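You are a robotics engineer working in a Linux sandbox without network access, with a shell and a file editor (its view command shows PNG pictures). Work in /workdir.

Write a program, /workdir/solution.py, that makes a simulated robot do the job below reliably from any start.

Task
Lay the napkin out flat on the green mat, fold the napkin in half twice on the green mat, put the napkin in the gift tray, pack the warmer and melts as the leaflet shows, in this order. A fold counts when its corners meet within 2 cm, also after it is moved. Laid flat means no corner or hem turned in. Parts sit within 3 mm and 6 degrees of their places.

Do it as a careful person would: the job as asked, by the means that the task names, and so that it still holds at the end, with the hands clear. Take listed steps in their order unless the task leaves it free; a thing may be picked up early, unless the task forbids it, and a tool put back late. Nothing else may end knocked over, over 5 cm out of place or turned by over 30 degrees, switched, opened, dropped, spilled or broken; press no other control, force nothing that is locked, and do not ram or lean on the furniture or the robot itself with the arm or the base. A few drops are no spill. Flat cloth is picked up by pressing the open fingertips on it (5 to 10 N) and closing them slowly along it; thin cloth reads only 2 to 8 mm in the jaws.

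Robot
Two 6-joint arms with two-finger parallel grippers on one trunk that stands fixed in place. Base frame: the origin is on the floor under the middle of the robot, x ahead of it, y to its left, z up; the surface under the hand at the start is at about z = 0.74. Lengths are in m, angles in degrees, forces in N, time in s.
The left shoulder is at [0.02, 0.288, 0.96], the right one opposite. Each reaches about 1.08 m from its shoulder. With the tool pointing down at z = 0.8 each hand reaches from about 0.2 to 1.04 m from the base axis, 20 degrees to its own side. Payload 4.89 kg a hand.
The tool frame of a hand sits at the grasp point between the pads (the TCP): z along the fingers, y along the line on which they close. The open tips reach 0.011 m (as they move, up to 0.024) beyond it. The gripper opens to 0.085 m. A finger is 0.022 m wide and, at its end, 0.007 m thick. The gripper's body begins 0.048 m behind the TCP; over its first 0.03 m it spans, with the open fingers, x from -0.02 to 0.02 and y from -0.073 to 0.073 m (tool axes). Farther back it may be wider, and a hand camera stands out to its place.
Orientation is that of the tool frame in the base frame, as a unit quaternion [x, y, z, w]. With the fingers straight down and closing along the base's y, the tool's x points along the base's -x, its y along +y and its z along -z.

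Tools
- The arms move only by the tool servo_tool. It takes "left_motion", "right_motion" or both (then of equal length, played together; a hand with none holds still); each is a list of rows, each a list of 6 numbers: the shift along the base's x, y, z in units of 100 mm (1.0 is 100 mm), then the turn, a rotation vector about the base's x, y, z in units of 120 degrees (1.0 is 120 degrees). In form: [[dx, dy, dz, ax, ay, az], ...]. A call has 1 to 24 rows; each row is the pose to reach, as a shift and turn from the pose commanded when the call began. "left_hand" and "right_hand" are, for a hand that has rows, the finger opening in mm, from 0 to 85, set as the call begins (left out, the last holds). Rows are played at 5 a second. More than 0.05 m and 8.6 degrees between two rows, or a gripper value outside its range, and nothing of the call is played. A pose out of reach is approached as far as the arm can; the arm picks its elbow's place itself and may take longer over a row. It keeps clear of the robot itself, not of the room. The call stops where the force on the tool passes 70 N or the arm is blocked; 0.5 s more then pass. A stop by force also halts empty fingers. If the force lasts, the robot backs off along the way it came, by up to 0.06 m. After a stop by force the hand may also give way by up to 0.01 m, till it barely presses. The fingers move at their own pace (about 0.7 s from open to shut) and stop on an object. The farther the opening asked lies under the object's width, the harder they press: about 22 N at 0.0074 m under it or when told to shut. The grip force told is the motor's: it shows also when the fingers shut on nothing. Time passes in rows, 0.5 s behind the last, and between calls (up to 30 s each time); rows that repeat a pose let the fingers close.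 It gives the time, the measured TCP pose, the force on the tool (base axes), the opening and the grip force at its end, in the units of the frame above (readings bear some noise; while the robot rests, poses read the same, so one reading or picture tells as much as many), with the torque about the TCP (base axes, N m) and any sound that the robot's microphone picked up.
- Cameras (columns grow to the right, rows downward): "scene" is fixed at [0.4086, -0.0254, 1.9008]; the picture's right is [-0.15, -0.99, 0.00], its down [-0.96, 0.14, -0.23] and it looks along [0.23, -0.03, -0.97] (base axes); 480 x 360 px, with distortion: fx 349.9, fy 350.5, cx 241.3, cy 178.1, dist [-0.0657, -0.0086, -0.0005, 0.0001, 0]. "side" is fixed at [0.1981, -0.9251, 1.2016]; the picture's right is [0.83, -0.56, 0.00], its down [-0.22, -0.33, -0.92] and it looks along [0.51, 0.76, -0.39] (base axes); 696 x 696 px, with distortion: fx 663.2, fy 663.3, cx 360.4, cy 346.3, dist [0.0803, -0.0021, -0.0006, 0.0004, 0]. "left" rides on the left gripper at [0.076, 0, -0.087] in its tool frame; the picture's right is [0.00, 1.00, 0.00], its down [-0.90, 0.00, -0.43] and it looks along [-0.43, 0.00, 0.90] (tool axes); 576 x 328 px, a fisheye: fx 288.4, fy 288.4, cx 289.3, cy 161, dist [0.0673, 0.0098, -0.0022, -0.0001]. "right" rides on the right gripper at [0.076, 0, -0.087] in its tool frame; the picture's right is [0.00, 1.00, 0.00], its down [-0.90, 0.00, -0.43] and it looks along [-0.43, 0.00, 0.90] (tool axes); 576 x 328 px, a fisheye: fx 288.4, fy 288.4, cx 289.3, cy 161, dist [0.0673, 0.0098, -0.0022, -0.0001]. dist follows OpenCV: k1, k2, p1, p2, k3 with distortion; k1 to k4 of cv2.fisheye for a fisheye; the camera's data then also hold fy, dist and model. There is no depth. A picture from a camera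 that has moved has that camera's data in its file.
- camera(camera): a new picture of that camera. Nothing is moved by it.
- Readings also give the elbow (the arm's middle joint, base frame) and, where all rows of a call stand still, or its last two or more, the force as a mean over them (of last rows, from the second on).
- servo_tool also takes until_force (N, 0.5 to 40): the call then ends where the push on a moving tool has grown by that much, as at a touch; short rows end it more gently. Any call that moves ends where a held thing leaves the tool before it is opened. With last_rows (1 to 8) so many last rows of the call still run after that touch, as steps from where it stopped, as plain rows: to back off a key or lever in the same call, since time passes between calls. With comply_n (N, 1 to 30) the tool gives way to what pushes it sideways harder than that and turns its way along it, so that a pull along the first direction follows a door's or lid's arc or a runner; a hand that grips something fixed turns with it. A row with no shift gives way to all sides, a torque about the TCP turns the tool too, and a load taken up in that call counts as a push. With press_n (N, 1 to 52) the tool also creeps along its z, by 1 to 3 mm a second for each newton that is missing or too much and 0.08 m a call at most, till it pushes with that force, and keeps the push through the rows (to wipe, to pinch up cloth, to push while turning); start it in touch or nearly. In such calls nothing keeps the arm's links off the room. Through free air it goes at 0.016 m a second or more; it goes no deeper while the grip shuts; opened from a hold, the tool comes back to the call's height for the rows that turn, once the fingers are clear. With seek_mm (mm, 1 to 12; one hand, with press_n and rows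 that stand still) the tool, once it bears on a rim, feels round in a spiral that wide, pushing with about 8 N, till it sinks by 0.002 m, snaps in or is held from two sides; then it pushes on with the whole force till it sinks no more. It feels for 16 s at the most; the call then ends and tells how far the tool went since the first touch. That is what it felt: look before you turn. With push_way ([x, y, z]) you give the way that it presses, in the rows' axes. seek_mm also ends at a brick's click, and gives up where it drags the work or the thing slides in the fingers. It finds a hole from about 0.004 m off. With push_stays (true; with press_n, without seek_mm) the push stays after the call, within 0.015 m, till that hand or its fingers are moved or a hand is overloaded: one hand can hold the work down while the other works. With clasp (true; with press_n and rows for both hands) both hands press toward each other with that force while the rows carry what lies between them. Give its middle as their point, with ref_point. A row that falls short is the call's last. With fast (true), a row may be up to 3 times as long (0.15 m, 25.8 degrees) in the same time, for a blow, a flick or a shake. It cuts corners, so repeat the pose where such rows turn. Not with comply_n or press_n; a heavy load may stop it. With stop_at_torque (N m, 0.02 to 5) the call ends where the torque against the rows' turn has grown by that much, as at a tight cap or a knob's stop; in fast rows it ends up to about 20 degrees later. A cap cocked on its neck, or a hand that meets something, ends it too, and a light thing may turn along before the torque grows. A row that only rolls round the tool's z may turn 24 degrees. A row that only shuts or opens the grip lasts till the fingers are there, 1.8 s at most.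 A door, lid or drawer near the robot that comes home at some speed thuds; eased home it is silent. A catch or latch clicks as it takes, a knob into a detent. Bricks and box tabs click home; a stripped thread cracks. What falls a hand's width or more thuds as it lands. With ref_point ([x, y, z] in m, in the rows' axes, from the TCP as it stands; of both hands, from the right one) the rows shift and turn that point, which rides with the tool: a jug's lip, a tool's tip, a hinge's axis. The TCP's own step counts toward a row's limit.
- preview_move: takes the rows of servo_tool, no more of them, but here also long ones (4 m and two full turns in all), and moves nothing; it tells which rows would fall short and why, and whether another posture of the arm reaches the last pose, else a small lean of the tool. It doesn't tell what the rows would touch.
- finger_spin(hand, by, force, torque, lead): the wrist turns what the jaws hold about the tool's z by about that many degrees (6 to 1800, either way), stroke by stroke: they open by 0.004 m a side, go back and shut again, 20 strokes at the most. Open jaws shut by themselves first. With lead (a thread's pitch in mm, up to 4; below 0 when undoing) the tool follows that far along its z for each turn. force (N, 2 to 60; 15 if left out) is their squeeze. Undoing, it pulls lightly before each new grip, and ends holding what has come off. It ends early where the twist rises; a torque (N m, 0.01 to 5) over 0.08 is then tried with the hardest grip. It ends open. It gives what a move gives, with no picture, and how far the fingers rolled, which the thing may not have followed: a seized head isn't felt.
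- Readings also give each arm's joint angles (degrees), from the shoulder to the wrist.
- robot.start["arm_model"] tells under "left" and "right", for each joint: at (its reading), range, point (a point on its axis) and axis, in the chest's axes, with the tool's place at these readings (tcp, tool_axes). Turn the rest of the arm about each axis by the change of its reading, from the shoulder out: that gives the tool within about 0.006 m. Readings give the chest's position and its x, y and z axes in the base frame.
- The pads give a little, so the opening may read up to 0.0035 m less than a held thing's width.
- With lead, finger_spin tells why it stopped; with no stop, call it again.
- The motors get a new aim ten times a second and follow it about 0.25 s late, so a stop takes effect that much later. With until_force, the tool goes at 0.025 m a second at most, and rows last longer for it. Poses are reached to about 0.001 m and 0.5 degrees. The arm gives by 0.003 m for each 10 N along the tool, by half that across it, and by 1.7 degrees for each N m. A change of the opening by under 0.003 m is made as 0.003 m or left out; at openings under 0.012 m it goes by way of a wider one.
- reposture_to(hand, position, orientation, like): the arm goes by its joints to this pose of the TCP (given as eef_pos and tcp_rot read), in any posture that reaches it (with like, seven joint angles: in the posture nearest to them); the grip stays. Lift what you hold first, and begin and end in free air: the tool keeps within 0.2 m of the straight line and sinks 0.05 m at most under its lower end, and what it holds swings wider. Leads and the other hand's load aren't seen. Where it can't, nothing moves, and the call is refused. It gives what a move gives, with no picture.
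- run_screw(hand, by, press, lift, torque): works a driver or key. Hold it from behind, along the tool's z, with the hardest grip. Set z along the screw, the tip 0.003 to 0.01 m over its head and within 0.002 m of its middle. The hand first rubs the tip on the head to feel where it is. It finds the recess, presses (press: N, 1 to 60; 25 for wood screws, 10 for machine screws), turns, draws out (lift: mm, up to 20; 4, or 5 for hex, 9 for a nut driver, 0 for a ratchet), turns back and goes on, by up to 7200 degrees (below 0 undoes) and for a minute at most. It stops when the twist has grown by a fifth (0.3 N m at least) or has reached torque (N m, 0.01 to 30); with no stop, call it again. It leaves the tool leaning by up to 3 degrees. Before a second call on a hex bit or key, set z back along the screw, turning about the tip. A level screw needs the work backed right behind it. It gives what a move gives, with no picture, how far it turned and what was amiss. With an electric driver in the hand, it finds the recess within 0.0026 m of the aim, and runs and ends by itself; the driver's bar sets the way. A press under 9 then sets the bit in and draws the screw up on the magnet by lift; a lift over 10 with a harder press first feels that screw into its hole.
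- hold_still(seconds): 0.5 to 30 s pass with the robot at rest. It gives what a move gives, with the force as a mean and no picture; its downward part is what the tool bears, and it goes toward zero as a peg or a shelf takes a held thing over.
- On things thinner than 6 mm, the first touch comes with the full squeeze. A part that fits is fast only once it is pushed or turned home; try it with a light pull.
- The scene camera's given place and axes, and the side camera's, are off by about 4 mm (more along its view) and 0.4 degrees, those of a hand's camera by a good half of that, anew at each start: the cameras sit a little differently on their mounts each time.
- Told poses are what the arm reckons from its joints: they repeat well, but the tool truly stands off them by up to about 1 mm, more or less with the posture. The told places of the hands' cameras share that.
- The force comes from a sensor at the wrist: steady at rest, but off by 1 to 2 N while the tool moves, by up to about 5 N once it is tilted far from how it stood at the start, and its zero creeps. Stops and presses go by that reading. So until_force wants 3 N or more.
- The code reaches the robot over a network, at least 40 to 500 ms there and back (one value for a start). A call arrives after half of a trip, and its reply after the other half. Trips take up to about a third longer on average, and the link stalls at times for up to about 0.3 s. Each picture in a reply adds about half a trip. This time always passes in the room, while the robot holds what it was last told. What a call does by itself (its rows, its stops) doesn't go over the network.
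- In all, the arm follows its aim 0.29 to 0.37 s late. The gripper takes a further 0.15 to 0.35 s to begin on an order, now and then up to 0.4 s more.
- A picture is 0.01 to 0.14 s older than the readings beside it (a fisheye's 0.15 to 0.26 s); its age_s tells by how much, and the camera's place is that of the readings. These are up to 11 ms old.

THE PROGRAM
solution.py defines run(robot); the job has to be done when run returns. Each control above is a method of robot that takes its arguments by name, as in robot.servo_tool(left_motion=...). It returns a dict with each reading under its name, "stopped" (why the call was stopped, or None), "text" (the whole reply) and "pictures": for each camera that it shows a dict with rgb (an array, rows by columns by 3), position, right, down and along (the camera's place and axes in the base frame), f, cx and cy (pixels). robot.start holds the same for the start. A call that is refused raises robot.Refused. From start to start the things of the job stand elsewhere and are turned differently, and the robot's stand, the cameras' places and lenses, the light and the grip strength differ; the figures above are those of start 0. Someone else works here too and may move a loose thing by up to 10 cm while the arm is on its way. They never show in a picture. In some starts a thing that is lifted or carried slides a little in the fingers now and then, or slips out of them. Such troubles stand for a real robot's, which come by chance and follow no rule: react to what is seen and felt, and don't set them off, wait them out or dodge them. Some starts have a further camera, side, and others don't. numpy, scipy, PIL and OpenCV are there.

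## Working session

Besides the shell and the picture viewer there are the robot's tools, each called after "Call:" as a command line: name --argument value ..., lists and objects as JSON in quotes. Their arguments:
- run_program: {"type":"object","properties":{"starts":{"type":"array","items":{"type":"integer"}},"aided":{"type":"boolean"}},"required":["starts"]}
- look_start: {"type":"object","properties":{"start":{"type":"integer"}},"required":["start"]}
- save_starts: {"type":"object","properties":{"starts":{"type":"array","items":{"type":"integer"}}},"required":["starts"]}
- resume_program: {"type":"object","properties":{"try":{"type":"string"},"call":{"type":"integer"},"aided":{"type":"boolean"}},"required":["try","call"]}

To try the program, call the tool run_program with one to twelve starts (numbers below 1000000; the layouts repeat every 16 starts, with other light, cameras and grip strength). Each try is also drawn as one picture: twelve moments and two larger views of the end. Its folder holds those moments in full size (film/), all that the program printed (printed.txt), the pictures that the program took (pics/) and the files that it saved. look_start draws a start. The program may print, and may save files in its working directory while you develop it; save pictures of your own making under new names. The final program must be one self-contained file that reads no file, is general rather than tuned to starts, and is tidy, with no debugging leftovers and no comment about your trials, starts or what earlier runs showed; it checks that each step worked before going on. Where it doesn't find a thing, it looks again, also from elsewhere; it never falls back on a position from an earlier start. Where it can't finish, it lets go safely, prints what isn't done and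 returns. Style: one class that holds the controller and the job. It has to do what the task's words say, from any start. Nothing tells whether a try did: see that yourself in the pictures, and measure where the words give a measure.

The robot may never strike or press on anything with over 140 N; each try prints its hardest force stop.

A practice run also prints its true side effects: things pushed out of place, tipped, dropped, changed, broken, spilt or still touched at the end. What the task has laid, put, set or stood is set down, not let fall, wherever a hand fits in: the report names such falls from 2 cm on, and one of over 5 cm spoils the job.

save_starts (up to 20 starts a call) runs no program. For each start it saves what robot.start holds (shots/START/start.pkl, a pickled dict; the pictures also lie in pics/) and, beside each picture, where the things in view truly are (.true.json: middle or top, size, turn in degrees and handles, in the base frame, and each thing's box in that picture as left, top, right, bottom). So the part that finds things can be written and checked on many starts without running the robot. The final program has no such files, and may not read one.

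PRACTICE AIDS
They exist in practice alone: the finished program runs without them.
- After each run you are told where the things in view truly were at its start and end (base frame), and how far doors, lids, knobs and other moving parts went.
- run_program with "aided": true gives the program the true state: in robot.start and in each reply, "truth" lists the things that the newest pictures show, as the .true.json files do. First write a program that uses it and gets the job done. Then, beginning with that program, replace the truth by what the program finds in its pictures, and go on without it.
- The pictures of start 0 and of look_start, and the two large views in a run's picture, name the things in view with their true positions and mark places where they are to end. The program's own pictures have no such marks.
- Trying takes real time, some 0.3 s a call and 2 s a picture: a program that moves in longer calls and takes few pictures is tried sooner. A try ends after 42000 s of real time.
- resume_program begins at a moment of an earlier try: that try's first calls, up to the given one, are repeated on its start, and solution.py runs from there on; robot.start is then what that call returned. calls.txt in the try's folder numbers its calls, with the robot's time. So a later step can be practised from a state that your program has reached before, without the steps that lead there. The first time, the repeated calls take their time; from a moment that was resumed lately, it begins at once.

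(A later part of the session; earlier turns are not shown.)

```bash
cd /workdir && wc -l src/*.py && cat mk.sh && cat src/a_head.py src/b_motion.py
```

```text
   176 src/a2_parts.py
   102 src/a_head.py
   138 src/b_motion.py
   185 src/c_cloth_vision.py
   567 src/d_cloth.py
    95 src/e_parts_vision.py
   271 src/f_pack.py
    99 src/g_job.py
     5 src/run1.py
    35 src/run10.py
    31 src/run11.py
    13 src/run12.py
    34 src/run13.py
    36 src/run14.py
    30 src/run15.py
    15 src/run16.py
     9 src/run17.py
    30 src/run18.py
    19 src/run19.py
    28 src/run2.py
     7 src/run20.py
     6 src/run21.py
    25 src/run22.py
     9 src/run23.py
     6 src/run24.py
    37 src/run25.py
    71 src/run26.py
    59 src/run27.py
    17 src/run28.py
    12 src/run29.py
    13 src/run3.py
     8 src/run30.py
     4 src/run31.py
    11 src/run32.py
    18 src/run33.py
    11 src/run34.py
    11 src/run35.py
    10 src/run36.py
    50 src/run37.py
    21 src/run38.py
    25 src/run39.py
    19 src/run4.py
    27 src/run5.py
    26 src/run6.py
    31 src/run7.py
    33 src/run8.py
    34 src/run9.py
    70 src/x_common.py
    58 src/z_dev.py
  2647 total
#!/bin/sh
cd /workdir; python3 - "$1" <<'P'
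import sys,ast,re
r=lambda n: open(f'src/{n}.py').read()
h=r('a_head'); i=h.index('\n\ndef unit'); p=r('a2_parts'); j=p.index('\n\ndef circle')
s=h[:i]+p[:j]+h[i:].rstrip('\n')+'\n'+p[j:]+''.join(r(n) for n in ('b_motion','c_cloth_vision','d_cloth','e_parts_vision','f_pack','g_job'))
if sys.argv[1]!='final': s+=r('z_dev')+r('x_common')+r(sys.argv[1])
else:
    s=''.join(l for l in s.splitlines(True) if not re.match(r'\s*self\.(note|w|report|describe)\(|\s*self\.fits =',l) and not l.rstrip().endswith('#D'))
    s=re.sub(r'\n*(    # -{20,})',r'\n\n\1',s); s=re.sub(r'\n{3,}(    \S)',r'\n\n\1',s); s=s.rstrip('\n')+'\n'
ast.parse(s); open('solution.py','w').write(s)
P
"""Spread, fold and pack a napkin, then pack a melt warmer and its wax melts into a gift tray."""
from collections import namedtuple
from functools import partial

import cv2
import numpy as np
from scipy import ndimage, optimize
from scipy.spatial.transform import Rotation

HANDS = ("left", "right")
TABLE = 0.74
SHOULDER_Z = 0.96
ARM_AXIS = {"left": np.array([0.06, 0.42]), "right": np.array([0.06, -0.42])}
WRIST_TURN = 173.0     # how far a hand turns either way from the plane of its arm
ARM_ROOM = 0.245       # how near a hand may come to the axis of its arm
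TIP = 0.023            # how far nearly shut fingertips reach beyond the TCP
MAT = 0.44
NAPKIN = 0.335
INSET = 0.027          # how far from its tip a corner is pinched
PATIENCE = 2000.0      # the clock time up to which a fold that is not neat is done again
NAPKIN_TIME = 2600.0   # the clock time after which the napkin is given up
CELL = 0.0015          # metres per pixel in top views of the mat
FINE = 0.0005          # the same in close views of the folded napkin
HEM_HELD = 0.033       # how far short of the far hem the fingers land in the second fold
FOLD_HELD = 0.062      # how much of the last fold is in the jaws on the way to the tray


def unit(degrees):
    return np.array([np.cos(np.radians(degrees)), np.sin(np.radians(degrees))])


def heading(v):
    return float(np.degrees(np.arctan2(v[1], v[0])))


def wrap(degrees, period=360.0):
    return (degrees + period / 2) % period - period / 2


def norm(v):
    return np.linalg.norm(v, axis=-1)


def disc(radius):
    size = 2 * int(round(radius)) + 1
    return cv2.getStructuringElement(cv2.MORPH_ELLIPSE, (size, size))


def project(pic, points):
    """Pixels at which a picture shows points of the base frame."""
    d = np.asarray(points, float) - pic["position"]
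    x, y, z = d @ pic["right"], d @ pic["down"], d @ pic["along"]
    k = pic.get("dist", np.zeros(5))
    if pic.get("model") == "fisheye":
        r = np.maximum(np.hypot(x, y), 1e-9)
        t = np.arctan2(r, z)
        s = t * np.polyval([k[3], k[2], k[1], k[0], 1.0], t * t) / r
        u, v = x * s, y * s
    else:
        a, b = x / np.maximum(z, 1e-3), y / np.maximum(z, 1e-3)
        r2 = np.minimum(a * a + b * b, 1.5)
        s = np.polyval([k[4], k[1], k[0], 1.0], r2)
        u = a * s + 2 * k[2] * a * b + k[3] * (r2 + 2 * a * a)
        v = b * s + k[2] * (r2 + 2 * b * b) + 2 * k[3] * a * b
    return np.stack([u * pic["f"] + pic["cx"], v * pic.get("fy", pic["f"]) + pic["cy"]], -1)


def grid(centre, half_x, half_y, cell):
    """The x and y of every pixel of a top view; rows run along x, columns along y."""
    xs = centre[0] + np.arange(-round(half_x / cell), round(half_x / cell) + 1) * cell
    ys = centre[1] + np.arange(-round(half_y / cell), round(half_y / cell) + 1) * cell
    return np.stack(np.meshgrid(xs, ys, indexing="ij"), -1)


def top_view(pic, xy, z):
    """The picture's colours on the level z, and which of them the camera really sees."""
    uv = project(pic, np.concatenate([xy, np.full(xy.shape[:-1] + (1,), z)], -1)).astype(np.float32)
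    seen = cv2.remap(pic["free"], uv[..., 0], uv[..., 1], cv2.INTER_LINEAR) == 255
    rgb = cv2.remap(np.ascontiguousarray(pic["rgb"]), uv[..., 0], uv[..., 1], cv2.INTER_LINEAR)
    return rgb.astype(np.float32), seen


def tints(rgb):
    """Red over green and green over blue, as logarithms: they hardly change with shade."""
    logs = np.log(rgb + 8.0)
    return logs[..., 0] - logs[..., 1], logs[..., 1] - logs[..., 2]


def terracotta(rgb):
    """Which pixels have the napkin's colour, also where the red is overexposed."""
    red, yellow = tints(rgb)
    return (red > np.interp(rgb[..., 0], [235, 252], [0.4, 0.3])) & (red > 0.75 * yellow)


def largest(mask, weight=None):
    labels, count = ndimage.label(mask)
    if not count:
        return np.zeros(mask.shape, bool)
    sizes = ndimage.sum(mask if weight is None else weight, labels, np.arange(1, count + 1))
    return labels == 1 + np.argmax(sizes)


class GiftPacker:
    """The controller and the job.

    A pose is [x, y, z, yaw, lean x, lean y]. Yaw is the heading of the hand: its camera trails
    and its jaws close across it. Lean is the level way in which the fingers point, in degrees.
    """

    def __init__(self, robot):
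        self.robot = robot
        self.now = robot.start
        self.mat = None
        self.twist = {}
        self.tips_tried = []
        self.hems_tried = []
        self.camera_errors = {}
        self.tray = None
        self.loose = {}
        self.packed = []
        self.doubts = []

    # ------------------------------------------------------------------ motion

    @staticmethod
    def attitude(pose):
        lean = Rotation.from_rotvec([pose[5], -pose[4], 0.0], degrees=True)
        return lean * Rotation.from_euler("yz", [180.0, pose[3]], degrees=True)

    @staticmethod
    def facing(hand, xy):
        """The heading of the arm's plane when the hand is over xy."""
        out = xy - ARM_AXIS[hand]
        offset = np.degrees(np.arcsin(min(0.134 / norm(out), 1.0)))
        return heading(out) + (offset if hand == "left" else -offset)

    def pose(self, hand):
        place, turn = np.array(self.now[hand + "_eef_pos"]), Rotation.from_quat(self.now[hand + "_tcp_rot"])
        along = turn.apply([0.0, 0.0, 1.0])
        lean = along[:2] / max(norm(along[:2]), 1e-9) * np.degrees(np.arccos(np.clip(-along[2], -1, 1)))
        upright = Rotation.from_rotvec([-lean[1], lean[0], 0.0], degrees=True) * turn
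        about = self.facing(hand, place[:2]) + self.now[hand + "_joint angles"][-1] * (1 if hand == "left" else -1)
        return np.array([*place, about + wrap(heading(upright.apply([-1.0, 0.0, 0.0])) - about), *lean])

    def width(self, hand):
        return self.now[hand + "_width"]

    def reaches(self, hand, pose):
        along = self.attitude(pose).apply([0.0, 0.0, 1.0])
        wrist = np.asarray(pose[:3]) - 0.242 * along
        out = wrist[:2] - ARM_AXIS[hand]
        pitch = np.arctan2(along[:2] @ out / norm(out), -along[2])
        radius = np.sqrt(max(out @ out - 0.134 ** 2, 0.0))
        return np.hypot(radius - 0.1 * np.cos(pitch), wrist[2] - 0.1 * np.sin(pitch) - SHOULDER_Z) < 0.802

    def placed(self, xy, z, yaw, lean, ahead=0.0):
        """The pose that puts the point `ahead` of the TCP at xy and z."""
        pose = np.array([*xy, z, yaw, *lean])
        pose[:3] -= self.attitude(pose).apply([0.0, 0.0, ahead])
        return pose

    def aim(self, hand, xy, z, yaw=0.0, lean=(0.0, 0.0), ahead=0.0):
        """Like placed, but where the arm would fall short the hand leans outward as needed."""
        facing, out = self.facing(hand, xy), unit(heading(xy - ARM_AXIS[hand]))
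        yaw = np.clip(yaw, facing - WRIST_TURN, facing + WRIST_TURN)
        for more in range(0, 62, 2):
            pose = self.placed(xy, z, yaw, np.asarray(lean) + more * out, ahead)
            if self.reaches(hand, pose):
                break
        return pose

    def raised(self, hand, z):
        pose = self.pose(hand)
        return self.aim(hand, pose[:2], max(z, pose[2]), pose[3], pose[4:])

    def call(self, name, **arguments):
        self.now = getattr(self.robot, name)(**arguments)
        return self.now["stopped"]

    def go(self, paths, speed=0.24, grip=None, **options):
        """Take the hands through lists of poses together. Returns why the move stopped, or None."""
        paths = {hand: [self.pose(hand), *np.atleast_2d(path)] for hand, path in paths.items()}
        count = max(len(path) for path in paths.values())
        paths = {hand: np.array(path + path[-1:] * (count - len(path))) for hand, path in paths.items()}
        spans = np.full(count - 1, 1e-3)
        for path in paths.values():
            turns = Rotation.concatenate([self.attitude(pose) for pose in path])
            steps = np.diff(path, axis=0)
            angles = np.maximum(np.degrees((turns[1:] * turns[:-1].inv()).magnitude()), norm(steps[:, 3:]))
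            spans = np.maximum(spans, np.maximum(norm(steps[:, :3]) / speed, angles / 40.0))
        knots = np.concatenate([[0.0], np.cumsum(spans)])
        pace = np.ones(int(np.ceil(knots[-1] / 0.2)) + (knots[-1] > 0.3))
        pace[[0, -1]] = 0.5
        times = np.cumsum(pace) / pace.sum() * knots[-1]
        poses = {hand: np.array([np.interp(times, knots, column) for column in path.T]).T
                 for hand, path in paths.items()}
        origin = {hand: path[0] for hand, path in paths.items()}
        for part in np.array_split(np.arange(len(times)), -(-len(times) // 24)):
            arguments = dict(options)
            for hand in paths:
                back = self.attitude(origin[hand]).inv()
                arguments[hand + "_motion"] = [
                    [*((pose[:3] - origin[hand][:3]) * 10).tolist(),
                     *((self.attitude(pose) * back).as_rotvec(degrees=True) / 120).tolist()]
                    for pose in poses[hand][part]]
                if grip and hand in grip:
                    arguments[hand + "_hand"] = float(grip[hand])
                origin[hand] = poses[hand][part[-1]]
            if self.call("servo_tool", **arguments):
                return self.now["stopped"]
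        short = max(norm(self.pose(hand)[:3] - path[-1, :3]) for hand, path in paths.items())
        return "fell short" if short > 0.015 else None

    def stay(self, hands, rows=1, grip=None, **options):
        """Rows that stand still: to open, shut or press."""
        for hand in hands:
            options[hand + "_motion"] = [[0.0] * 6] * rows
            if grip is not None:
                options[hand + "_hand"] = float(grip)
        return self.call("servo_tool", **options)

    def look(self, camera):
        return self.unmasked(camera, self.robot.camera(camera=camera)["pictures"][camera])

    def unmasked(self, camera, pic):
        """The picture with "free" added: the pixels that the camera's own fingers do not cover."""
        free = np.full(pic["rgb"].shape[:2], 255, np.uint8)
        if camera in HANDS:
            pose, half = self.pose(camera), self.width(camera) / 2
            tip = 0.027 - 0.014 * (half / 0.0425) ** 3
            for side in (-1, 1):
                for x, ys, zs in ((0.013, (-0.003, 0.011), (-0.03, tip)), (0.018, (0.0, 0.018), (-0.04, tip - 0.022)),
                                  (0.022, (-0.006, 0.034), (-0.06, tip - 0.036))):
                    box = [(sx * x, side * (half + y), z) for sx in (-1, 1) for y in ys for z in zs]
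                    pixels = project(pic, pose[:3] + self.attitude(pose).apply(box))
                    cv2.fillConvexPoly(free, cv2.convexHull(pixels.astype(np.int32)), 0)
        lab = cv2.cvtColor(np.asarray(pic["rgb"], np.float32) / 255, cv2.COLOR_RGB2Lab) * np.float32([0.7, 1, 1])
        pic = dict(pic, free=free, lab=cv2.GaussianBlur(lab, (0, 0), 0.7))
        return nudged(pic, self.camera_errors[camera]) if camera in self.camera_errors else pic
```

```bash
cd /workdir && cat src/d_cloth.py | head -420
```

```text
    # ------------------------------------------------------------------ handling the napkin

    def on_mat(self, x, y):
        return self.mat + (x, y)

    def park(self, hand):
        return self.aim(hand, self.on_mat(-0.12, 0.27) if hand == "left" else self.on_mat(-0.17, -0.44), 1.0)

    def survey(self):
        """A picture of the whole mat from the left hand, the right one out of the way."""
        self.go({"left": [self.raised("left", 0.86), self.aim("left", self.on_mat(-0.11, 0.02), 1.17)],
                 "right": [self.raised("right", 0.86), self.park("right")]}, grip=dict.fromkeys(HANDS, 85))
        return self.look("left")

    def right_view(self):
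        """Look at the near half of the mat with the right hand, while the left one holds the napkin."""
        self.go({"right": [self.raised("right", 0.86), self.aim("right", self.on_mat(-0.19, -0.12), 1.02, 30)]},
                grip={"right": 85})
        return self.see_cloth(self.look("right"))

    def fingers(self, hand, xy, up, yaw, lean=(0.0, 0.0), opening=0.0):
        """The pose with the fingertips over xy and their lowest corner `up` above the mat."""
        pose = self.aim(hand, xy, TABLE + up, yaw, lean, finger_reach(opening))
        return pose + np.abs(self.attitude(pose).as_matrix()[2, :2]) @ (0.011, opening / 2 + 0.007) * UP

    def pinch_pose(self, hand, xy, up, yaw):
        """Fingertips level over xy; to reach, the hand leans along its heading and turns outward."""
        out = heading(xy - ARM_AXIS[hand])
        for share in np.linspace(0.0, 1.0, 10):
            way = yaw + share * wrap(out - yaw, 180)
            for slant in np.arange(0, 14 + 20 * share, 2) * np.sign(unit(way) @ unit(out)):
                pose = self.placed(xy, TABLE + up + 0.011 * abs(np.sin(np.radians(slant))), way, slant * unit(way), TIP)
                if self.reaches(hand, pose + 0.07 * UP):
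                    return pose
        return pose

    def awkward(self, hand, xy, inward):
        """From 0 up: how badly a hand gets at a place, for its reach and for the leaflet."""
        pose = self.pinch_pose(hand, xy, 0.0, inward)
        by_leaflet = xy[0] > self.mat[0] + 0.17 and xy[1] < self.mat[1] - 0.1
        return abs(wrap(pose[3] - inward, 180)) / 30 + norm(pose[4:]) / 40 + 2 * by_leaflet

    def hover(self, spots, turn=0.0, opening=38):
        """Open the jaws over spots of the napkin. spots: hand -> (xy, way in which the cloth will leave).

        turn is how far the hands will have to turn afterwards.
        """
        poses = {}
        for hand, (xy, inward) in spots.items():
            facing = self.facing(hand, xy)
            options = [facing + wrap(inward + flip - facing) for flip in (0, 180)]
            yaw = min(options, key=lambda yaw: max(abs(yaw - facing), abs(yaw + turn - facing), 160))
            poses[hand] = [self.raised(hand, 0.85), self.pinch_pose(hand, xy, 0.075, yaw)]
        return not self.go(poses, grip=dict.fromkeys(spots, opening))

    def nip(self, spots, force=6, slack=0.0):
        """From hovering, press the open fingertips on the spots and shut them. Returns the hands that got nothing.

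        Two hands first slide toward each other by slack, so that they do not pull on each other's pleat.
        """
        yaws = {hand: self.pose(hand)[3] + wrap(inward - self.pose(hand)[3], 180) for hand, (_, inward) in spots.items()}
        self.go({hand: self.pinch_pose(hand, xy, 0.005, yaws[hand]) for hand, (xy, _) in spots.items()}, speed=0.15)
        self.bear_down(spots, force)
        if slack and len(spots) == 2:
            self.go({hand: self.pose(hand) + np.pad(slack * unit(heading(self.grip_middle() - xy)), (0, 4))
                     for hand, (xy, _) in spots.items()}, 0.03, press_n=force)
        self.stay(spots, grip=0, press_n=force)
        for hand, (_, inward) in spots.items():
            self.twist[hand] = inward - self.pose(hand)[3]
        return self.empty(spots)

    def pinch(self, targets, inset, turn=0.0, corner=True, press=6):
        """Pinch the napkin up at points of its outline. targets: hand -> (point, way into the napkin)."""
        for deeper, opening, force in ((0.0, 38, press), (0.008, 47, 9)):
            spots = {hand: (point + inset * unit(inward), inward) for hand, (point, inward) in targets.items()}
            if not self.hover(spots, turn, opening):
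                return False
            for hand, (point, inward) in targets.items():
                cloth = self.see_cloth(self.look(hand))
                near = np.zeros((0, 2)) if cloth is None else cloth["outline"][norm(cloth["outline"] - point) < 0.028]
                if len(near) < 8:
                    return False
                point = near[np.argmin(near @ unit(inward) if corner else norm(near - point))]
                spots[hand] = (point + (inset + deeper) * unit(inward), inward)
            targets = {hand: targets[hand] for hand in self.nip(spots, force, 0.006)}
            if not targets:
                return True
            self.let_go(targets)
        return False

    def bear_down(self, hands, force):
        for _ in range(4):
            self.stay(hands, 3, press_n=force)
            if all(self.now[hand + "_ft_force"][2] > 0.7 * force for hand in hands):
                break

    def holds(self, hand, thinnest=0.0003):
        return thinnest < self.width(hand) < 0.018 and self.now[hand + "_grasp_force"] > 1.2

    def empty(self, hands):
        """The hands that have shut on next to nothing, once their fingers have come to rest."""
        if any(self.now[hand + "_grasp_force"] < 5 for hand in hands):
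            self.stay(hands)
        return [hand for hand in hands if not self.holds(hand, 0.0011)]

    def holding(self, hand, xy, up, inward):
        """A pose with the fingertips `up` over xy and the held cloth leaving them along inward."""
        now = self.pose(hand)[3]
        aside = 200 * max(xy[1] - 0.24, 0.0) * (hand == "right")
        return self.aim(hand, xy, TABLE + up, now + wrap(inward - self.twist[hand] - now), (0.0, aside), TIP)

    def abreast(self, middle, up, way, span, splay=45):
        """Poses for both hands on one edge of the napkin, which lies square to way."""
        side = 1 if -135 < wrap(way) <= 45 else -1
        return {hand: self.holding(hand, middle + sign * span / 2 * unit(way + 90), up, way - sign * splay)
                for hand, sign in (("left", side), ("right", -side))}

    def between_hands(self, x, y, span):
        """A middle for both hands, moved to the right where the left one would come too near its own arm."""
        middle = self.on_mat(x, y)
        ahead = middle[0] - ARM_AXIS["left"][0]
        if ahead < ARM_ROOM:
            middle[1] = min(middle[1], ARM_AXIS["left"][1] - span / 2 - np.sqrt(ARM_ROOM ** 2 - ahead ** 2))
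        return middle

    def carry(self, stations, speed=0.22):
        """Take the napkin through stations; tells whether the hands still hold it."""
        stopped = self.go({hand: [station[hand] for station in stations] for hand in stations[0]}, speed=speed)
        return not stopped and all(self.holds(hand) for hand in stations[0])

    def grip_point(self, hand):
        pose = self.pose(hand)
        return pose[:3] + self.attitude(pose).apply([0.0, 0.0, TIP])

    def grip_middle(self):
        return (self.grip_point("left")[:2] + self.grip_point("right")[:2]) / 2

    def span(self):
        return norm(self.grip_point("left")[:2] - self.grip_point("right")[:2])

    def tension(self):
        across = unit(heading(self.grip_point("left") - self.grip_point("right")))
        return (np.array(self.now["right_ft_force"]) - self.now["left_ft_force"])[:2] @ across / 2

    def tauten(self, station, span, most, step):
        """Move the hands apart until the cloth between them pulls. station: span -> poses. Returns the span then."""
        while self.tension() < 0.8 and span < most:
            span = min(span + step, most)
            if not self.carry([station(span)]):
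                return None
        return span

    def let_go(self, hands):
        self.stay(hands, grip=36)
        self.go({hand: self.raised(hand, 0.85) for hand in hands})

    def smooth_corners(self, hands):
        """Open the jaws on the held corners and stroke those outward."""
        self.bear_down(hands, 3)
        self.stay(hands, grip=30, press_n=3)
        poses = {hand: self.pose(hand) for hand in hands}
        self.go({hand: pose - np.pad(0.02 * unit(pose[3] + self.twist[hand]), (0, 4)) for hand, pose in poses.items()},
                0.03, press_n=3)
        self.go({hand: self.raised(hand, 0.85) for hand in hands})

    def abandon(self):
        """Lay whatever is still held down on the mat."""
        lifted = [hand for hand in HANDS if self.holds(hand) and self.pose(hand)[2] > TABLE + 0.08]
        others = [hand for hand in HANDS if hand not in lifted]
        if others:
            self.let_go(others)
        if lifted:
            poses = {hand: self.pose(hand) for hand in lifted}
            middle = np.mean([pose[:2] for pose in poses.values()], 0) + (0.03, 0.1) * np.array(lifted == ["right"])
            if others:
                self.go({others[0]: [self.raised(others[0], 0.9), self.park(others[0])]})
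            self.go({hand: [self.raised(hand, TABLE + 0.4)]
                     + [self.aim(hand, pose[:2] - middle + self.on_mat(x, 0.02), TABLE + up, pose[3])
                        for x, up in ((-0.18, 0.4), (0.08, 0.04))] for hand, pose in poses.items()})
            self.let_go(lifted)

    # ------------------------------------------------------------------ spreading the napkin

    def trail(self, cloth, tip, peel):
        """Hang the napkin by a tip in front of the table and draw it back over the edge.

        Its lowest corner is wiped out straight and ends nearest to the robot.
        To peel layers apart, the pinch is firm and well inside the tip, where it takes the top one alone.
        """
        inward, fill = self.inward_at(cloth, tip)
        facing = self.facing("left", self.mat)
        yaw = facing + wrap(inward - facing)
        turn = min((wrap(-160 - inward) + more for more in (-360, 0, 360)),
                   key=lambda turn: min(max(abs(yaw + flip - facing), abs(yaw + flip + turn - facing), 160)
                                        for flip in (-180, 0, 180)) + abs(turn) / 1000)
        self.note("tip", cloth, [tip])
        inset = 0.062 if peel else INSET if fill > 0.2 else 0.034
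        if not self.pinch({"left": (tip, inward)}, inset, turn, press=9 if peel else 6):
            return False
        yaw = self.pose("left")[3]

        def at(xy, up, share=1.0):
            return {"left": self.aim("left", xy, TABLE + up, yaw + share * turn, ahead=TIP)}

        brink = self.on_mat(-0.35, -0.1)
        return (self.carry([at(tip + 0.04 * unit(inward), 0.15, 0.0), at(self.on_mat(-0.1, -0.04), 0.47, 0.0)])
                and self.carry([at(brink, 0.47), at(brink, 0.21)])
                and self.carry([at(self.on_mat(-0.15, -0.08), 0.2), at(self.on_mat(0.11, 0.04), 0.09),
                                at(self.on_mat(0.23, 0.12), 0.015)]))

    def open_up(self, cloth, folded=False):
        """From any heap, or from a poor fold, to a napkin that lies roughly square."""
        def bluntness(point):
            inward, fill = self.inward_at(cloth, point)
            return fill + 0.1 * self.awkward("left", point, inward) + 0.3 * sum(norm(point - old) < 0.04 for old in self.tips_tried)

        tip = self.corners(cloth)[3]["tip"] if folded else min(cloth["outline"][::4], key=bluntness)
        self.tips_tried.append(tip)
        self.hems_tried = []
        length = 0.0
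        for attempt in range(7):
            peel = length < 0.37 and (folded or attempt > 1)
            if not self.trail(cloth, tip, peel):
                return False
            cloth, grip = self.right_view(), self.grip_point("left")[:2]
            if cloth is None:
                return False
            tip = cloth["outline"][np.argmax(norm(cloth["outline"] - grip))]
            length = norm(tip - grip)
            self.note(f"trail L={length:.3f}{'p' * int(peel)}", cloth, [tip])
            if length > 0.4 and not peel:
                break
            self.let_go(["left"])
            self.go({"right": self.park("right")})
        else:
            return False

        ring = cloth["outline"][np.abs(norm(cloth["outline"] - tip) - 0.095) < 0.002]
        hem = ring[np.argmin(ring @ unit(heading(grip - tip) + 90))]
        if not self.pinch({"right": (hem, self.inward_at(cloth, hem, 0.03)[0])}, 0.015, corner=False):
            return False
        span = self.span() - 0.005

        def at(x, up):
            return self.abreast(self.between_hands(x, span / 2 - 0.14, span), up, 0, span, splay=80)

        if not (self.carry([{hand: self.raised(hand, 0.9) for hand in HANDS}, at(-0.1, 0.31)])
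                and self.carry([at(-0.34, 0.31), at(-0.34, 0.19)])
                and self.carry([at(-0.285, 0.19), at(-0.17, 0.18), at(0.07, 0.04), at(0.11, 0.012)])):
            return False
        line = heading(self.grip_point("left") - self.grip_point("right"))
        self.let_go(["right"])
        cloth, grip = self.right_view(), self.grip_point("left")[:2]
        if cloth is None:
            return False
        tip = cloth["outline"][np.argmax(cloth["outline"] @ unit(line + 90))]
        self.note(f"corner d={norm(tip - grip):.3f}", cloth, [tip])
        return (0.22 < norm(tip - grip) < 0.35 and self.pinch({"right": (tip, self.inward_at(cloth, tip)[0])}, INSET)
                and self.lay(0, min(self.span(), 0.275)))

    def lay(self, way, span):
        """With two neighbouring corners held, hang the napkin and lay it out along x."""
        high = self.on_mat(-0.03, 0.0)
        if not self.carry([{hand: self.raised(hand, 0.86) for hand in HANDS}, self.abreast(high, 0.34, way, span)]):
            return False
        span = self.tauten(lambda wide: self.abreast(high, 0.34, way, wide), span, NAPKIN + 0.001 - 1.41 * INSET, 0.005)
        if span is None:
            return False
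        self.note(f"hang span {span:.3f}", side=True)

        def at(x, up):
            return self.abreast(self.between_hands(x, 0.0 if way else 0.02, span), up, way, span)

        if way:
            laid = (self.carry([at(-0.34, 0.34), at(-0.34, 0.24)])
                    and self.carry([at(-0.285, 0.235), at(-0.15, 0.22), at(0.075, 0.05), at(0.115, 0.008)]))
        else:
            laid = (self.carry([at(0.17, 0.315)])
                    and self.carry([at(0.15, 0.29), at(0.06, 0.245), at(-0.15, 0.04), at(-0.172, 0.006)]))
        if laid:
            self.smooth_corners(HANDS)
        return laid

    @staticmethod
    def hem_targets(corners, first):
        """Which hand takes which end of the hem that runs from the corner `first` to the next one."""
        one, other = corners[first]["tip"], corners[(first + 1) % 4]["tip"]
        way = heading(other - one) + 90
        ends = [(one, way - 45), (other, way + 45)]
        return dict(zip(HANDS, ends[::-1] if first in (1, 2) else ends))

    def spread(self, cloth):
        """One step toward a flat napkin: lay it again by its best hem, or open it up from a tip."""
        corners, (sides, _) = self.corners(cloth), self.measure(cloth)

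        def doubt(first):
            targets = self.hem_targets(corners, first).items()
            return (min(corners[first]["flaw"], 2) + min(corners[(first + 1) % 4]["flaw"], 2)
                    + abs(sides[first] - NAPKIN) / 0.03 + (3.0, 0.0, 1.0, 1.5)[first] + 0.7 * self.hems_tried.count(first)
                    + sum(self.awkward(hand, point + 0.03 * unit(inward), inward) for hand, (point, inward) in targets))

        first = min(range(4), key=doubt)
        if cloth["area"] > 0.062 and sides[first] > 0.24 and len(self.hems_tried) < (4 if cloth["area"] > 0.1 else 3):
            self.hems_tried.append(first)
            self.w("hem", first, [round(doubt(k), 1) for k in range(4)])
            return (self.pinch(self.hem_targets(corners, first), INSET, 90 * (first % 2))
                    and self.lay(180 * (first in (1, 2)), min(self.span(), 0.28)))
        return self.open_up(cloth)

    # ------------------------------------------------------------------ folding and stowing the napkin

    def drape(self, cloth):
        """The first fold: pinch both ends of the middle line, let the halves hang together and draw them down."""
        corners = self.corners(cloth)
        hems = {"left": corners[2:], "right": corners[:2]}

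        def spots():
            far, near = (np.mean([corner["tip"] for corner in hems[hand]], 0) for hand in HANDS)
            line = heading(near - far)
            return {"left": (far + 0.02 * unit(line), line), "right": (near - 0.02 * unit(line), line + 180)}

        if not self.hover(spots()):
            return False
        for hand in HANDS:
            seen = self.see_cloth(self.look(hand))
            hems[hand] = [seen and self.corner_near(seen, corner["tip"], corner["inward"], 0.025) for corner in hems[hand]]
            if not all(hems[hand]):
                return False
        if max(norm(old["tip"] - new["tip"]) for old, new in zip(corners, hems["right"] + hems["left"])) > 0.012:
            self.note("raised corner")
            return self.spread(self.see_cloth(self.survey()) or cloth)
        self.note("tips " + str([np.round((k["tip"] - self.mat) * 1000).astype(int).tolist() for h in HANDS for k in hems[h]]))
        if self.nip(spots()):
            return False
        start, span = self.grip_middle(), self.span() + 0.004
        goal = self.on_mat(-0.025, np.interp(self.mat[1], [0.15, 0.25], [-0.1, -0.13]))

        def at(origin, left, up, wide=None):
            return self.abreast(origin + (0.0, left), up, -90, wide or span, splay=90)

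        if not self.carry([at(start, 0.0, 0.06, self.span()), at(start, 0.0, 0.19), at(goal, 0.215, 0.19)], 0.15):
            return False
        span = self.tauten(lambda wide: at(goal, 0.215, 0.19, wide), span, span + 0.016, 0.004)
        self.note(f"hang {span}", side=True)
        if span is None or not self.carry([at(goal, 0.205, 0.16), at(goal, 0.135, 0.135), at(goal, 0.09, 0.1),
                                           at(goal, 0.0, 0.011)], 0.14):
            return False
        self.stay(HANDS, grip=24)
        self.carry([at(goal, -0.04, 0.009), at(goal, -0.045, 0.09)], 0.12)
        return True

    def side_by_side(self, middle, up, line, span, tilt=0.0, opening=0.0, apart=(0.0, 0.0)):
        """Poses for both hands on a line from left to right, their jaws closing across it and tilted ahead.

        The wrists lean apart by two angles. To keep a tilt, a hand that would fall short leans along the line.
        """
        poses = {}
        for hand, side, yaw, least in zip(HANDS, (-1, 1), (line, line + 180), apart):
            for pitch in least + np.arange(0, 22 if tilt else 1, 2):
                lean = tilt * unit(line + 90) + pitch * unit(yaw)
                poses[hand] = self.fingers(hand, middle + side * span / 2 * unit(line), up, yaw, lean, opening)
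                if np.allclose(poses[hand][4:], lean):
                    break
        return poses

    def ends_seen(self, ends, inward):
        """The left and the right end of an edge again, each from the hand that is over it. None if not there."""
        across, found = unit(heading(ends[1] - ends[0])), []
        for hand, end, side in zip(HANDS, ends, (1, -1)):
            cloth, ways = self.see_cloth(self.look(hand)), np.array([side * across, unit(inward)])
            if not (cloth and self.corner_near(cloth, end, heading(ways.sum(0)), 0.028)):
                self.note("ends None " + hand, cloth, [end])
                return None
            found.append(self.square_corner(cloth, end, ways))
        self.note("ends " + str(np.round((np.array([*ends, *found]) - self.mat) * 1000, 1).tolist()))
        return np.array(found)

    def with_inner_fingers_still(self, opening, **options):
        """Change the opening of both hands so that the fingers on the napkin's side keep their place."""
        inward = unit(heading(self.grip_point("right") - self.grip_point("left")) + 90)
        for hand in HANDS:
            options[hand + "_motion"] = [[*(5 * (self.width(hand) - max(opening, 0.004)) * inward).tolist(), 0.0, 0.0, 0.0, 0.0]]
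            options[hand + "_hand"] = 1000 * opening
        self.call("servo_tool", **options)

    def sweep(self, cloth, openings, tilt, inset, span):
        """Pin the napkin with one finger of each hand and sweep all layers of its near edge up against that finger.

        The left hand stands `inset` from the edge's left end. Returns where the two ends lay, or None.
        """
        ends = np.array([corner["tip"] for corner in self.corners(cloth)[:2]])

        def at(up):
            line = heading(ends[1] - ends[0])
            middle = ends[0] + (inset + span / 2) * unit(line) + (openings[0] / 2 - 0.008) * unit(line + 90)
            return self.side_by_side(middle, up, line, span, tilt, openings[0])

        if self.go({hand: [self.raised(hand, 0.86), pose] for hand, pose in at(0.05).items()},
                   grip=dict.fromkeys(HANDS, 1000 * openings[0])):
            return None
        ends = self.ends_seen(ends, heading(ends[1] - ends[0]) + 90)
        if ends is None or self.go(at(0.003), 0.15):
            return None
        self.bear_down(HANDS, 5)
        for opening in [*openings[1:], 0.0]:
            self.with_inner_fingers_still(opening, press_n=5)
        self.stay(HANDS, 3)
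        empty = self.empty(HANDS)
        self.note(f"swept {self.width('left')} {self.width('right')}", shot=True)
        return None if empty else ends

    def turn_over(self, cloth):
        """The second fold: carry the near end over to the far one and brush its hems out.

        They are laid a little beyond the far hems, since the top layers draw back on the way to the tray.
        """
        far = np.array([corner["tip"] for corner in self.corners(cloth)[:1:-1]])
        near = self.sweep(cloth, [0.044], 3, 0.031, 0.121)
        if near is None:
            return False
```

```bash
cd /workdir && sed -n 420,570p src/d_cloth.py && cat src/g_job.py
```

```text
            return False
        start, span, line = self.grip_middle(), self.span(), heading(near[1] - near[0])
        from_left = (start - near[0]) @ unit(line)

        def lifted(ahead, up):
            return self.side_by_side(start + ahead * unit(line + 90), up, line, span)

        def landed(ahead, up, opening=0.0, wider=0.0):
            way = heading(far[1] - far[0])
            middle = far[0] + (from_left - wider / 2) * unit(way) + (ahead - HEM_HELD) * unit(way + 90)
            return self.side_by_side(middle, up, way, span + wider, 0.0, opening)

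        if not self.carry([lifted(0.01, 0.025), lifted(0.04, 0.06), lifted(0.09, 0.095)], 0.16):
            return False
        below = self.see_cloth(self.look("left"))
        self.note("lifted", below)
        if below is not None and (((below["outline"] - near[0]) @ unit(line + 90)) < 0.045).sum() > 40:
            self.carry([lifted(0.04, 0.06), lifted(0.01, 0.025), lifted(0.0, 0.008)], 0.16)
            return False
        for stations in ([(-0.11, 0.098), (-0.06, 0.063)], [(-0.031, 0.034)]):
            if not self.carry([landed(*station) for station in stations], 0.12):
                return False
            again = self.ends_seen(far, heading(far[1] - far[0]) - 90)
            far = far if again is None else again
        if not self.carry([landed(0.0, 0.013)], 0.06):
            return False
        self.note("down", shot=True)
        self.go(landed(0.0, 0.013, 0.044), grip=dict.fromkeys(HANDS, 44))
        self.note("opened", shot=True)
        for behind, first, last in ((0.006, 0.0, 0.01), (0.016, 0.017, 0.019)):
            if first:
                self.go(landed(behind, 0.032, 0.044, first), 0.15)
            stroke = [landed(behind, 0.007, 0.044, first), landed(0.055, 0.005, 0.044, last)]
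            self.go({hand: [station[hand] for station in stroke] for hand in HANDS}, 0.06)
            self.bear_down(HANDS, 3)
            self.go(landed(0.055, 0.032, 0.044, last), 0.12)
            self.note("brushed", shot=True)
        return True

    def stow(self, cloth):
        """Take the folded napkin by its last fold, swing it toward the tray and draw it over the rim into the bay."""
        ends = self.sweep(cloth, np.linspace(FOLD_HELD + 0.008, 0.016, 4), 2.3, 0.016, 0.142)
        if ends is None:
            return False
        start, span, line = self.grip_middle(), self.span(), heading(ends[1] - ends[0])
        square = np.degrees(self.tray[5])

        def held(middle, up, way, share=1.0):
            return self.side_by_side(middle, up, way, span - 0.006 * share, apart=(13 * share, 5.5 * share))

        def swung(turn):
            way = (self.on_tray(BAY + 0.004, 0.22) - start) * (unit(turn)[1], 1 - unit(turn)[0])
            return held(start + way, 0.01, line + (square - line) * turn / 90, np.clip(turn / 60 - 0.25, 0, 1))

        def over_bay(left, up):
            return held(self.on_tray(BAY + 0.004, left), up, square)

        if not self.carry([swung(turn) for turn in range(0, 91, 15)], 0.1):
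            return False
        self.note(f"swung {self.width('left')} {self.width('right')}", side=True)
        trailing = self.see_cloth(self.look("left"))
        tail = np.percentile((trailing["outline"] - self.grip_middle()) @ unit(square + 90), 92) if trailing else 0.115
        end = np.clip(0.08 - tail, -0.047, -0.028)
        self.note(f"tail {tail:.3f} end {end:.3f}", trailing)
        if not self.carry([over_bay(0.145, 0.054), over_bay(0.06, 0.054)], 0.1):
            return False
        self.note("over", side=True)
        if not self.carry([over_bay(end + 0.02, 0.036), over_bay(end, 0.024)], 0.08):
            return False
        self.note("landed", side=True, shot=True)
        for opening in (0.028, min(0.092 + end, FOLD_HELD - 0.008)):
            self.with_inner_fingers_still(opening, press_n=3)
        self.note("unpleated", shot=True)
        self.go({hand: self.pose(hand) + 0.09 * UP for hand in HANDS}, 0.12)
        return True

    def stagger_on_mat(self, cloth):
        """How far the top layer of the twice folded napkin lies short of the others. Up to 1 is good."""
        corners = self.corners(cloth)
        pic = self.view(corners[3]["tip"] - (0.01, 0.06), 0.93, -90, "left")
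        ends = self.open_corner(pic, np.mean([corner["tip"] for corner in corners], 0), TABLE + 0.003, corners[3]["inward"])
        return np.inf if ends is None else norm(ends[1] - ends[0]) / 0.014

    def in_bay(self):
        """Whether the napkin lies within its bay of the tray."""
        bay, turn = self.on_tray(BAY, 0.0), np.degrees(self.tray[5])
        self.go({"left": self.park("left"), "right": self.raised("right", 0.95)}, grip={"right": 85})
        xy = grid(bay, 0.17, 0.17, CELL)
        cloth = xy[largest(self.napkin_mask(self.view(self.on_tray(BAY - 0.04, 0.0), 0.95, -90), xy, BAY_FLOOR + 0.006))]
        farthest = np.abs((cloth - bay) @ np.column_stack([unit(turn), unit(turn + 90)])).max(initial=0.0)
        self.note(f"stowed {farthest:.3f}")
        return 0 < farthest < 0.122

    def corner_in_tray(self, aside):
        """The stowed napkin's open corner, seen from over it or from so far to its left."""
        pic = self.view(self.on_tray(BAY - 0.06, aside), 0.885, -90)
        return self.open_corner(pic, self.on_tray(BAY, 0.0), BAY_FLOOR + 0.002, np.degrees(self.tray[5]) - 45)

    def draw_out(self, corner, shift):
        """Press on the stowed napkin near the corner of its top layer, and slide that layer by a shift."""
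        turn = np.degrees(self.tray[5])
        spot = corner + 0.038 * unit(turn - 90) + 0.033 * unit(turn)
        above, upon = (self.fingers("right", spot, BAY_FLOOR - TABLE + up, turn - 125, opening=0.03) for up in (0.05, 0.004))
        self.move(above, opening=0.03)
        self.move(upon, speed=0.15)
        self.bear_down(["right"], 9)
        self.move(self.pose("right") + np.pad(shift, (0, 4)), speed=0.06, press_n=9)
        self.move(self.pose("right") + 0.05 * UP, speed=0.12)

    def even_out(self):
        """Draw the stowed napkin's top layer out to the others. Returns how far its corners then seem to be apart."""
        along, left = (unit(np.degrees(self.tray[5]) + more) for more in (0, 90))
        bottom = None
        for slides_left in range(3, -1, -1):
            slanted, ends = self.corner_in_tray(0.07), self.corner_in_tray(0.0)
            if slanted is None or ends is None:
                return np.inf
            outer, top = ends
            bottom = outer if bottom is None else bottom
            height = np.clip(3 * (top - slanted[1]) @ left, 0.0, 0.02)
            apart = np.hypot(max(norm(top - outer), norm(top - bottom), norm(outer - bottom)) - 0.002, height)
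            shift = sum(np.clip((bottom - top) @ way - spare, 0.0, 0.016) * way for way, spare in ((left, 0.003), (-along, 0.003)))
            self.note(f"even {apart * 1000:.0f} h{height * 1000:.0f} shift {np.round(shift * 1000)}")
            if not slides_left or apart < 0.014 or norm(shift) < 0.005 or (outer - bottom) @ left > 0.008:
                return apart
            self.draw_out(top, shift)

    def fetch(self):
        """Find the napkin where it is off the mat and bring it back, by its top layer if it is folded."""
        self.go({"left": [self.raised("left", 0.9), self.park("left")]})
        for pic in self.overviews():
            xy = grid(self.on_mat(-0.02, -0.35), 0.22, 0.35, CELL)
            depth = ndimage.distance_transform_edt(self.napkin_mask(pic, xy, TABLE + 0.025)) * CELL
            if depth.max() > 0.025:
                break
        else:
            return False
        inside = xy[depth > min(0.044, 0.8 * depth.max())]
        spot = inside[np.argmin(inside @ unit(-45))]
        self.move(self.raised("right", 0.95), self.pinch_pose("right", spot, 0.07, -45), opening=0.038)
        self.move(self.pinch_pose("right", spot, 0.0, -45), speed=0.025, until_force=4)
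        self.bear_down(["right"], 9)
        self.stay(["right"], grip=0, press_n=9)
        self.note("fetched", shot=True)
        if not self.empty(["right"]):
            self.move(self.raised("right", 0.9))
        self.abandon()
        return True

    # ------------------------------------------------------------------ the job

    def find_mat(self):
        pics = [self.unmasked(camera, self.robot.start["pictures"][camera]) for camera in ("scene", "left")]
        for xy in ((0.55, 0.15), (0.7, 0.35), (0.7, 0.0)):
            self.mat = self.spot_mat(pics)
            if self.mat is not None:
                return True
            pics.append(self.view(np.array(xy), 1.15, 0, "left"))
        return False

    def get_bearings(self):
        """Find the mat and the tray, and learn how both hand cameras sit."""
        if not self.find_mat():
            return False
        self.go({"left": self.park("left")})
        if not self.find_tray():
            return False
        self.go({"right": [self.raised("right", 0.95), self.aim("right", self.on_mat(-0.2, -0.62), 1.0)]})
        self.fit_sockets("left")
        mat = self.spot_mat([self.survey()])
        self.mat = self.mat if mat is None else mat
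        return True

    def leeway(self):
        """How much a measure of the napkin may exceed its limit: more as the time for doing it again runs out."""
        return np.interp(self.now["clock"] / PATIENCE, [0.5, 0.95, 1.0], [1.0, 1.15, 2.5])

    def folds_in(self, cloth, before):
        """How often the napkin is folded: as often as before or once more. 0 if it lies flat, None if it is amiss."""
        if self.unflatness(cloth) < min(self.leeway(), 1.5):
            return 0
        if before in (0, 1) and self.misfold(cloth, 1) < self.leeway():
            return 1
        if before in (1, 2) and self.misfold(cloth, 2) < self.leeway() and self.stagger_on_mat(cloth) < self.leeway():
            return 2
        return None

    def pack_napkin(self):
        """Spread, fold and stow the napkin. Each look at it decides what comes next."""
        folds = None
        while self.now["clock"] < NAPKIN_TIME:
            cloth = self.see_cloth(self.survey())
            if cloth is None:
                folds = None
                if not self.fetch():
                    return False
                continue
            before, folds = folds, self.folds_in(cloth, folds)
            self.describe(cloth, folds)
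            if folds is None and before is not None and cloth["area"] < 0.07:
                done = self.open_up(cloth, folded=True)
            elif folds is None:
                done = self.spread(cloth)
            elif folds < 2:
                done = self.turn_over(cloth) if folds else self.drape(cloth)
            else:
                done = self.find_tray() and self.stow(cloth)
                apart = self.even_out() if done and self.in_bay() else np.inf
                self.w("GATE tray", round(apart / 0.0195, 2))
                if apart < 0.0195 * self.leeway():
                    self.doubts += ["The napkin's corners may not meet within 2 cm."] * int(apart > 0.02)
                    return True
            if not done:
                self.note("abandon", shot=True)
                self.abandon()
        return False

    def clear_hands(self):
        self.go({hand: [self.raised(hand, 0.9), self.park(hand)] for hand in HANDS})

    def work(self):
        steps = {"finding the mat and the tray": self.get_bearings, "the napkin": self.pack_napkin,
                 "finding the sockets": self.find_tray}
        steps.update({"the " + name: partial(self.pack, name) for name in PARTS})
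        try:
            for name, step in list(steps.items()):
                if not step():
                    break
                del steps[name]
        except self.robot.Refused as refusal:
            print("The robot refused a move:", refusal)
            self.put_down()
        if self.mat is not None:
            self.clear_hands()
        print("Not done: " + ", ".join(steps) if steps else "The gift tray is packed.", *self.doubts, sep="\n")

    def put_down(self):
        """Lower whatever a hand still holds until it touches, and let it go."""
        for hand in HANDS:
            if self.now[hand + "_grasp_force"] > 2:
                pose = self.pose(hand)
                self.go({hand: pose + (TABLE + TIP - pose[2]) * UP}, speed=0.025, until_force=5)
                self.stay([hand], grip=min(1000 * self.width(hand) + 12, 85))


def run(robot):
    GiftPacker(robot).work()
```

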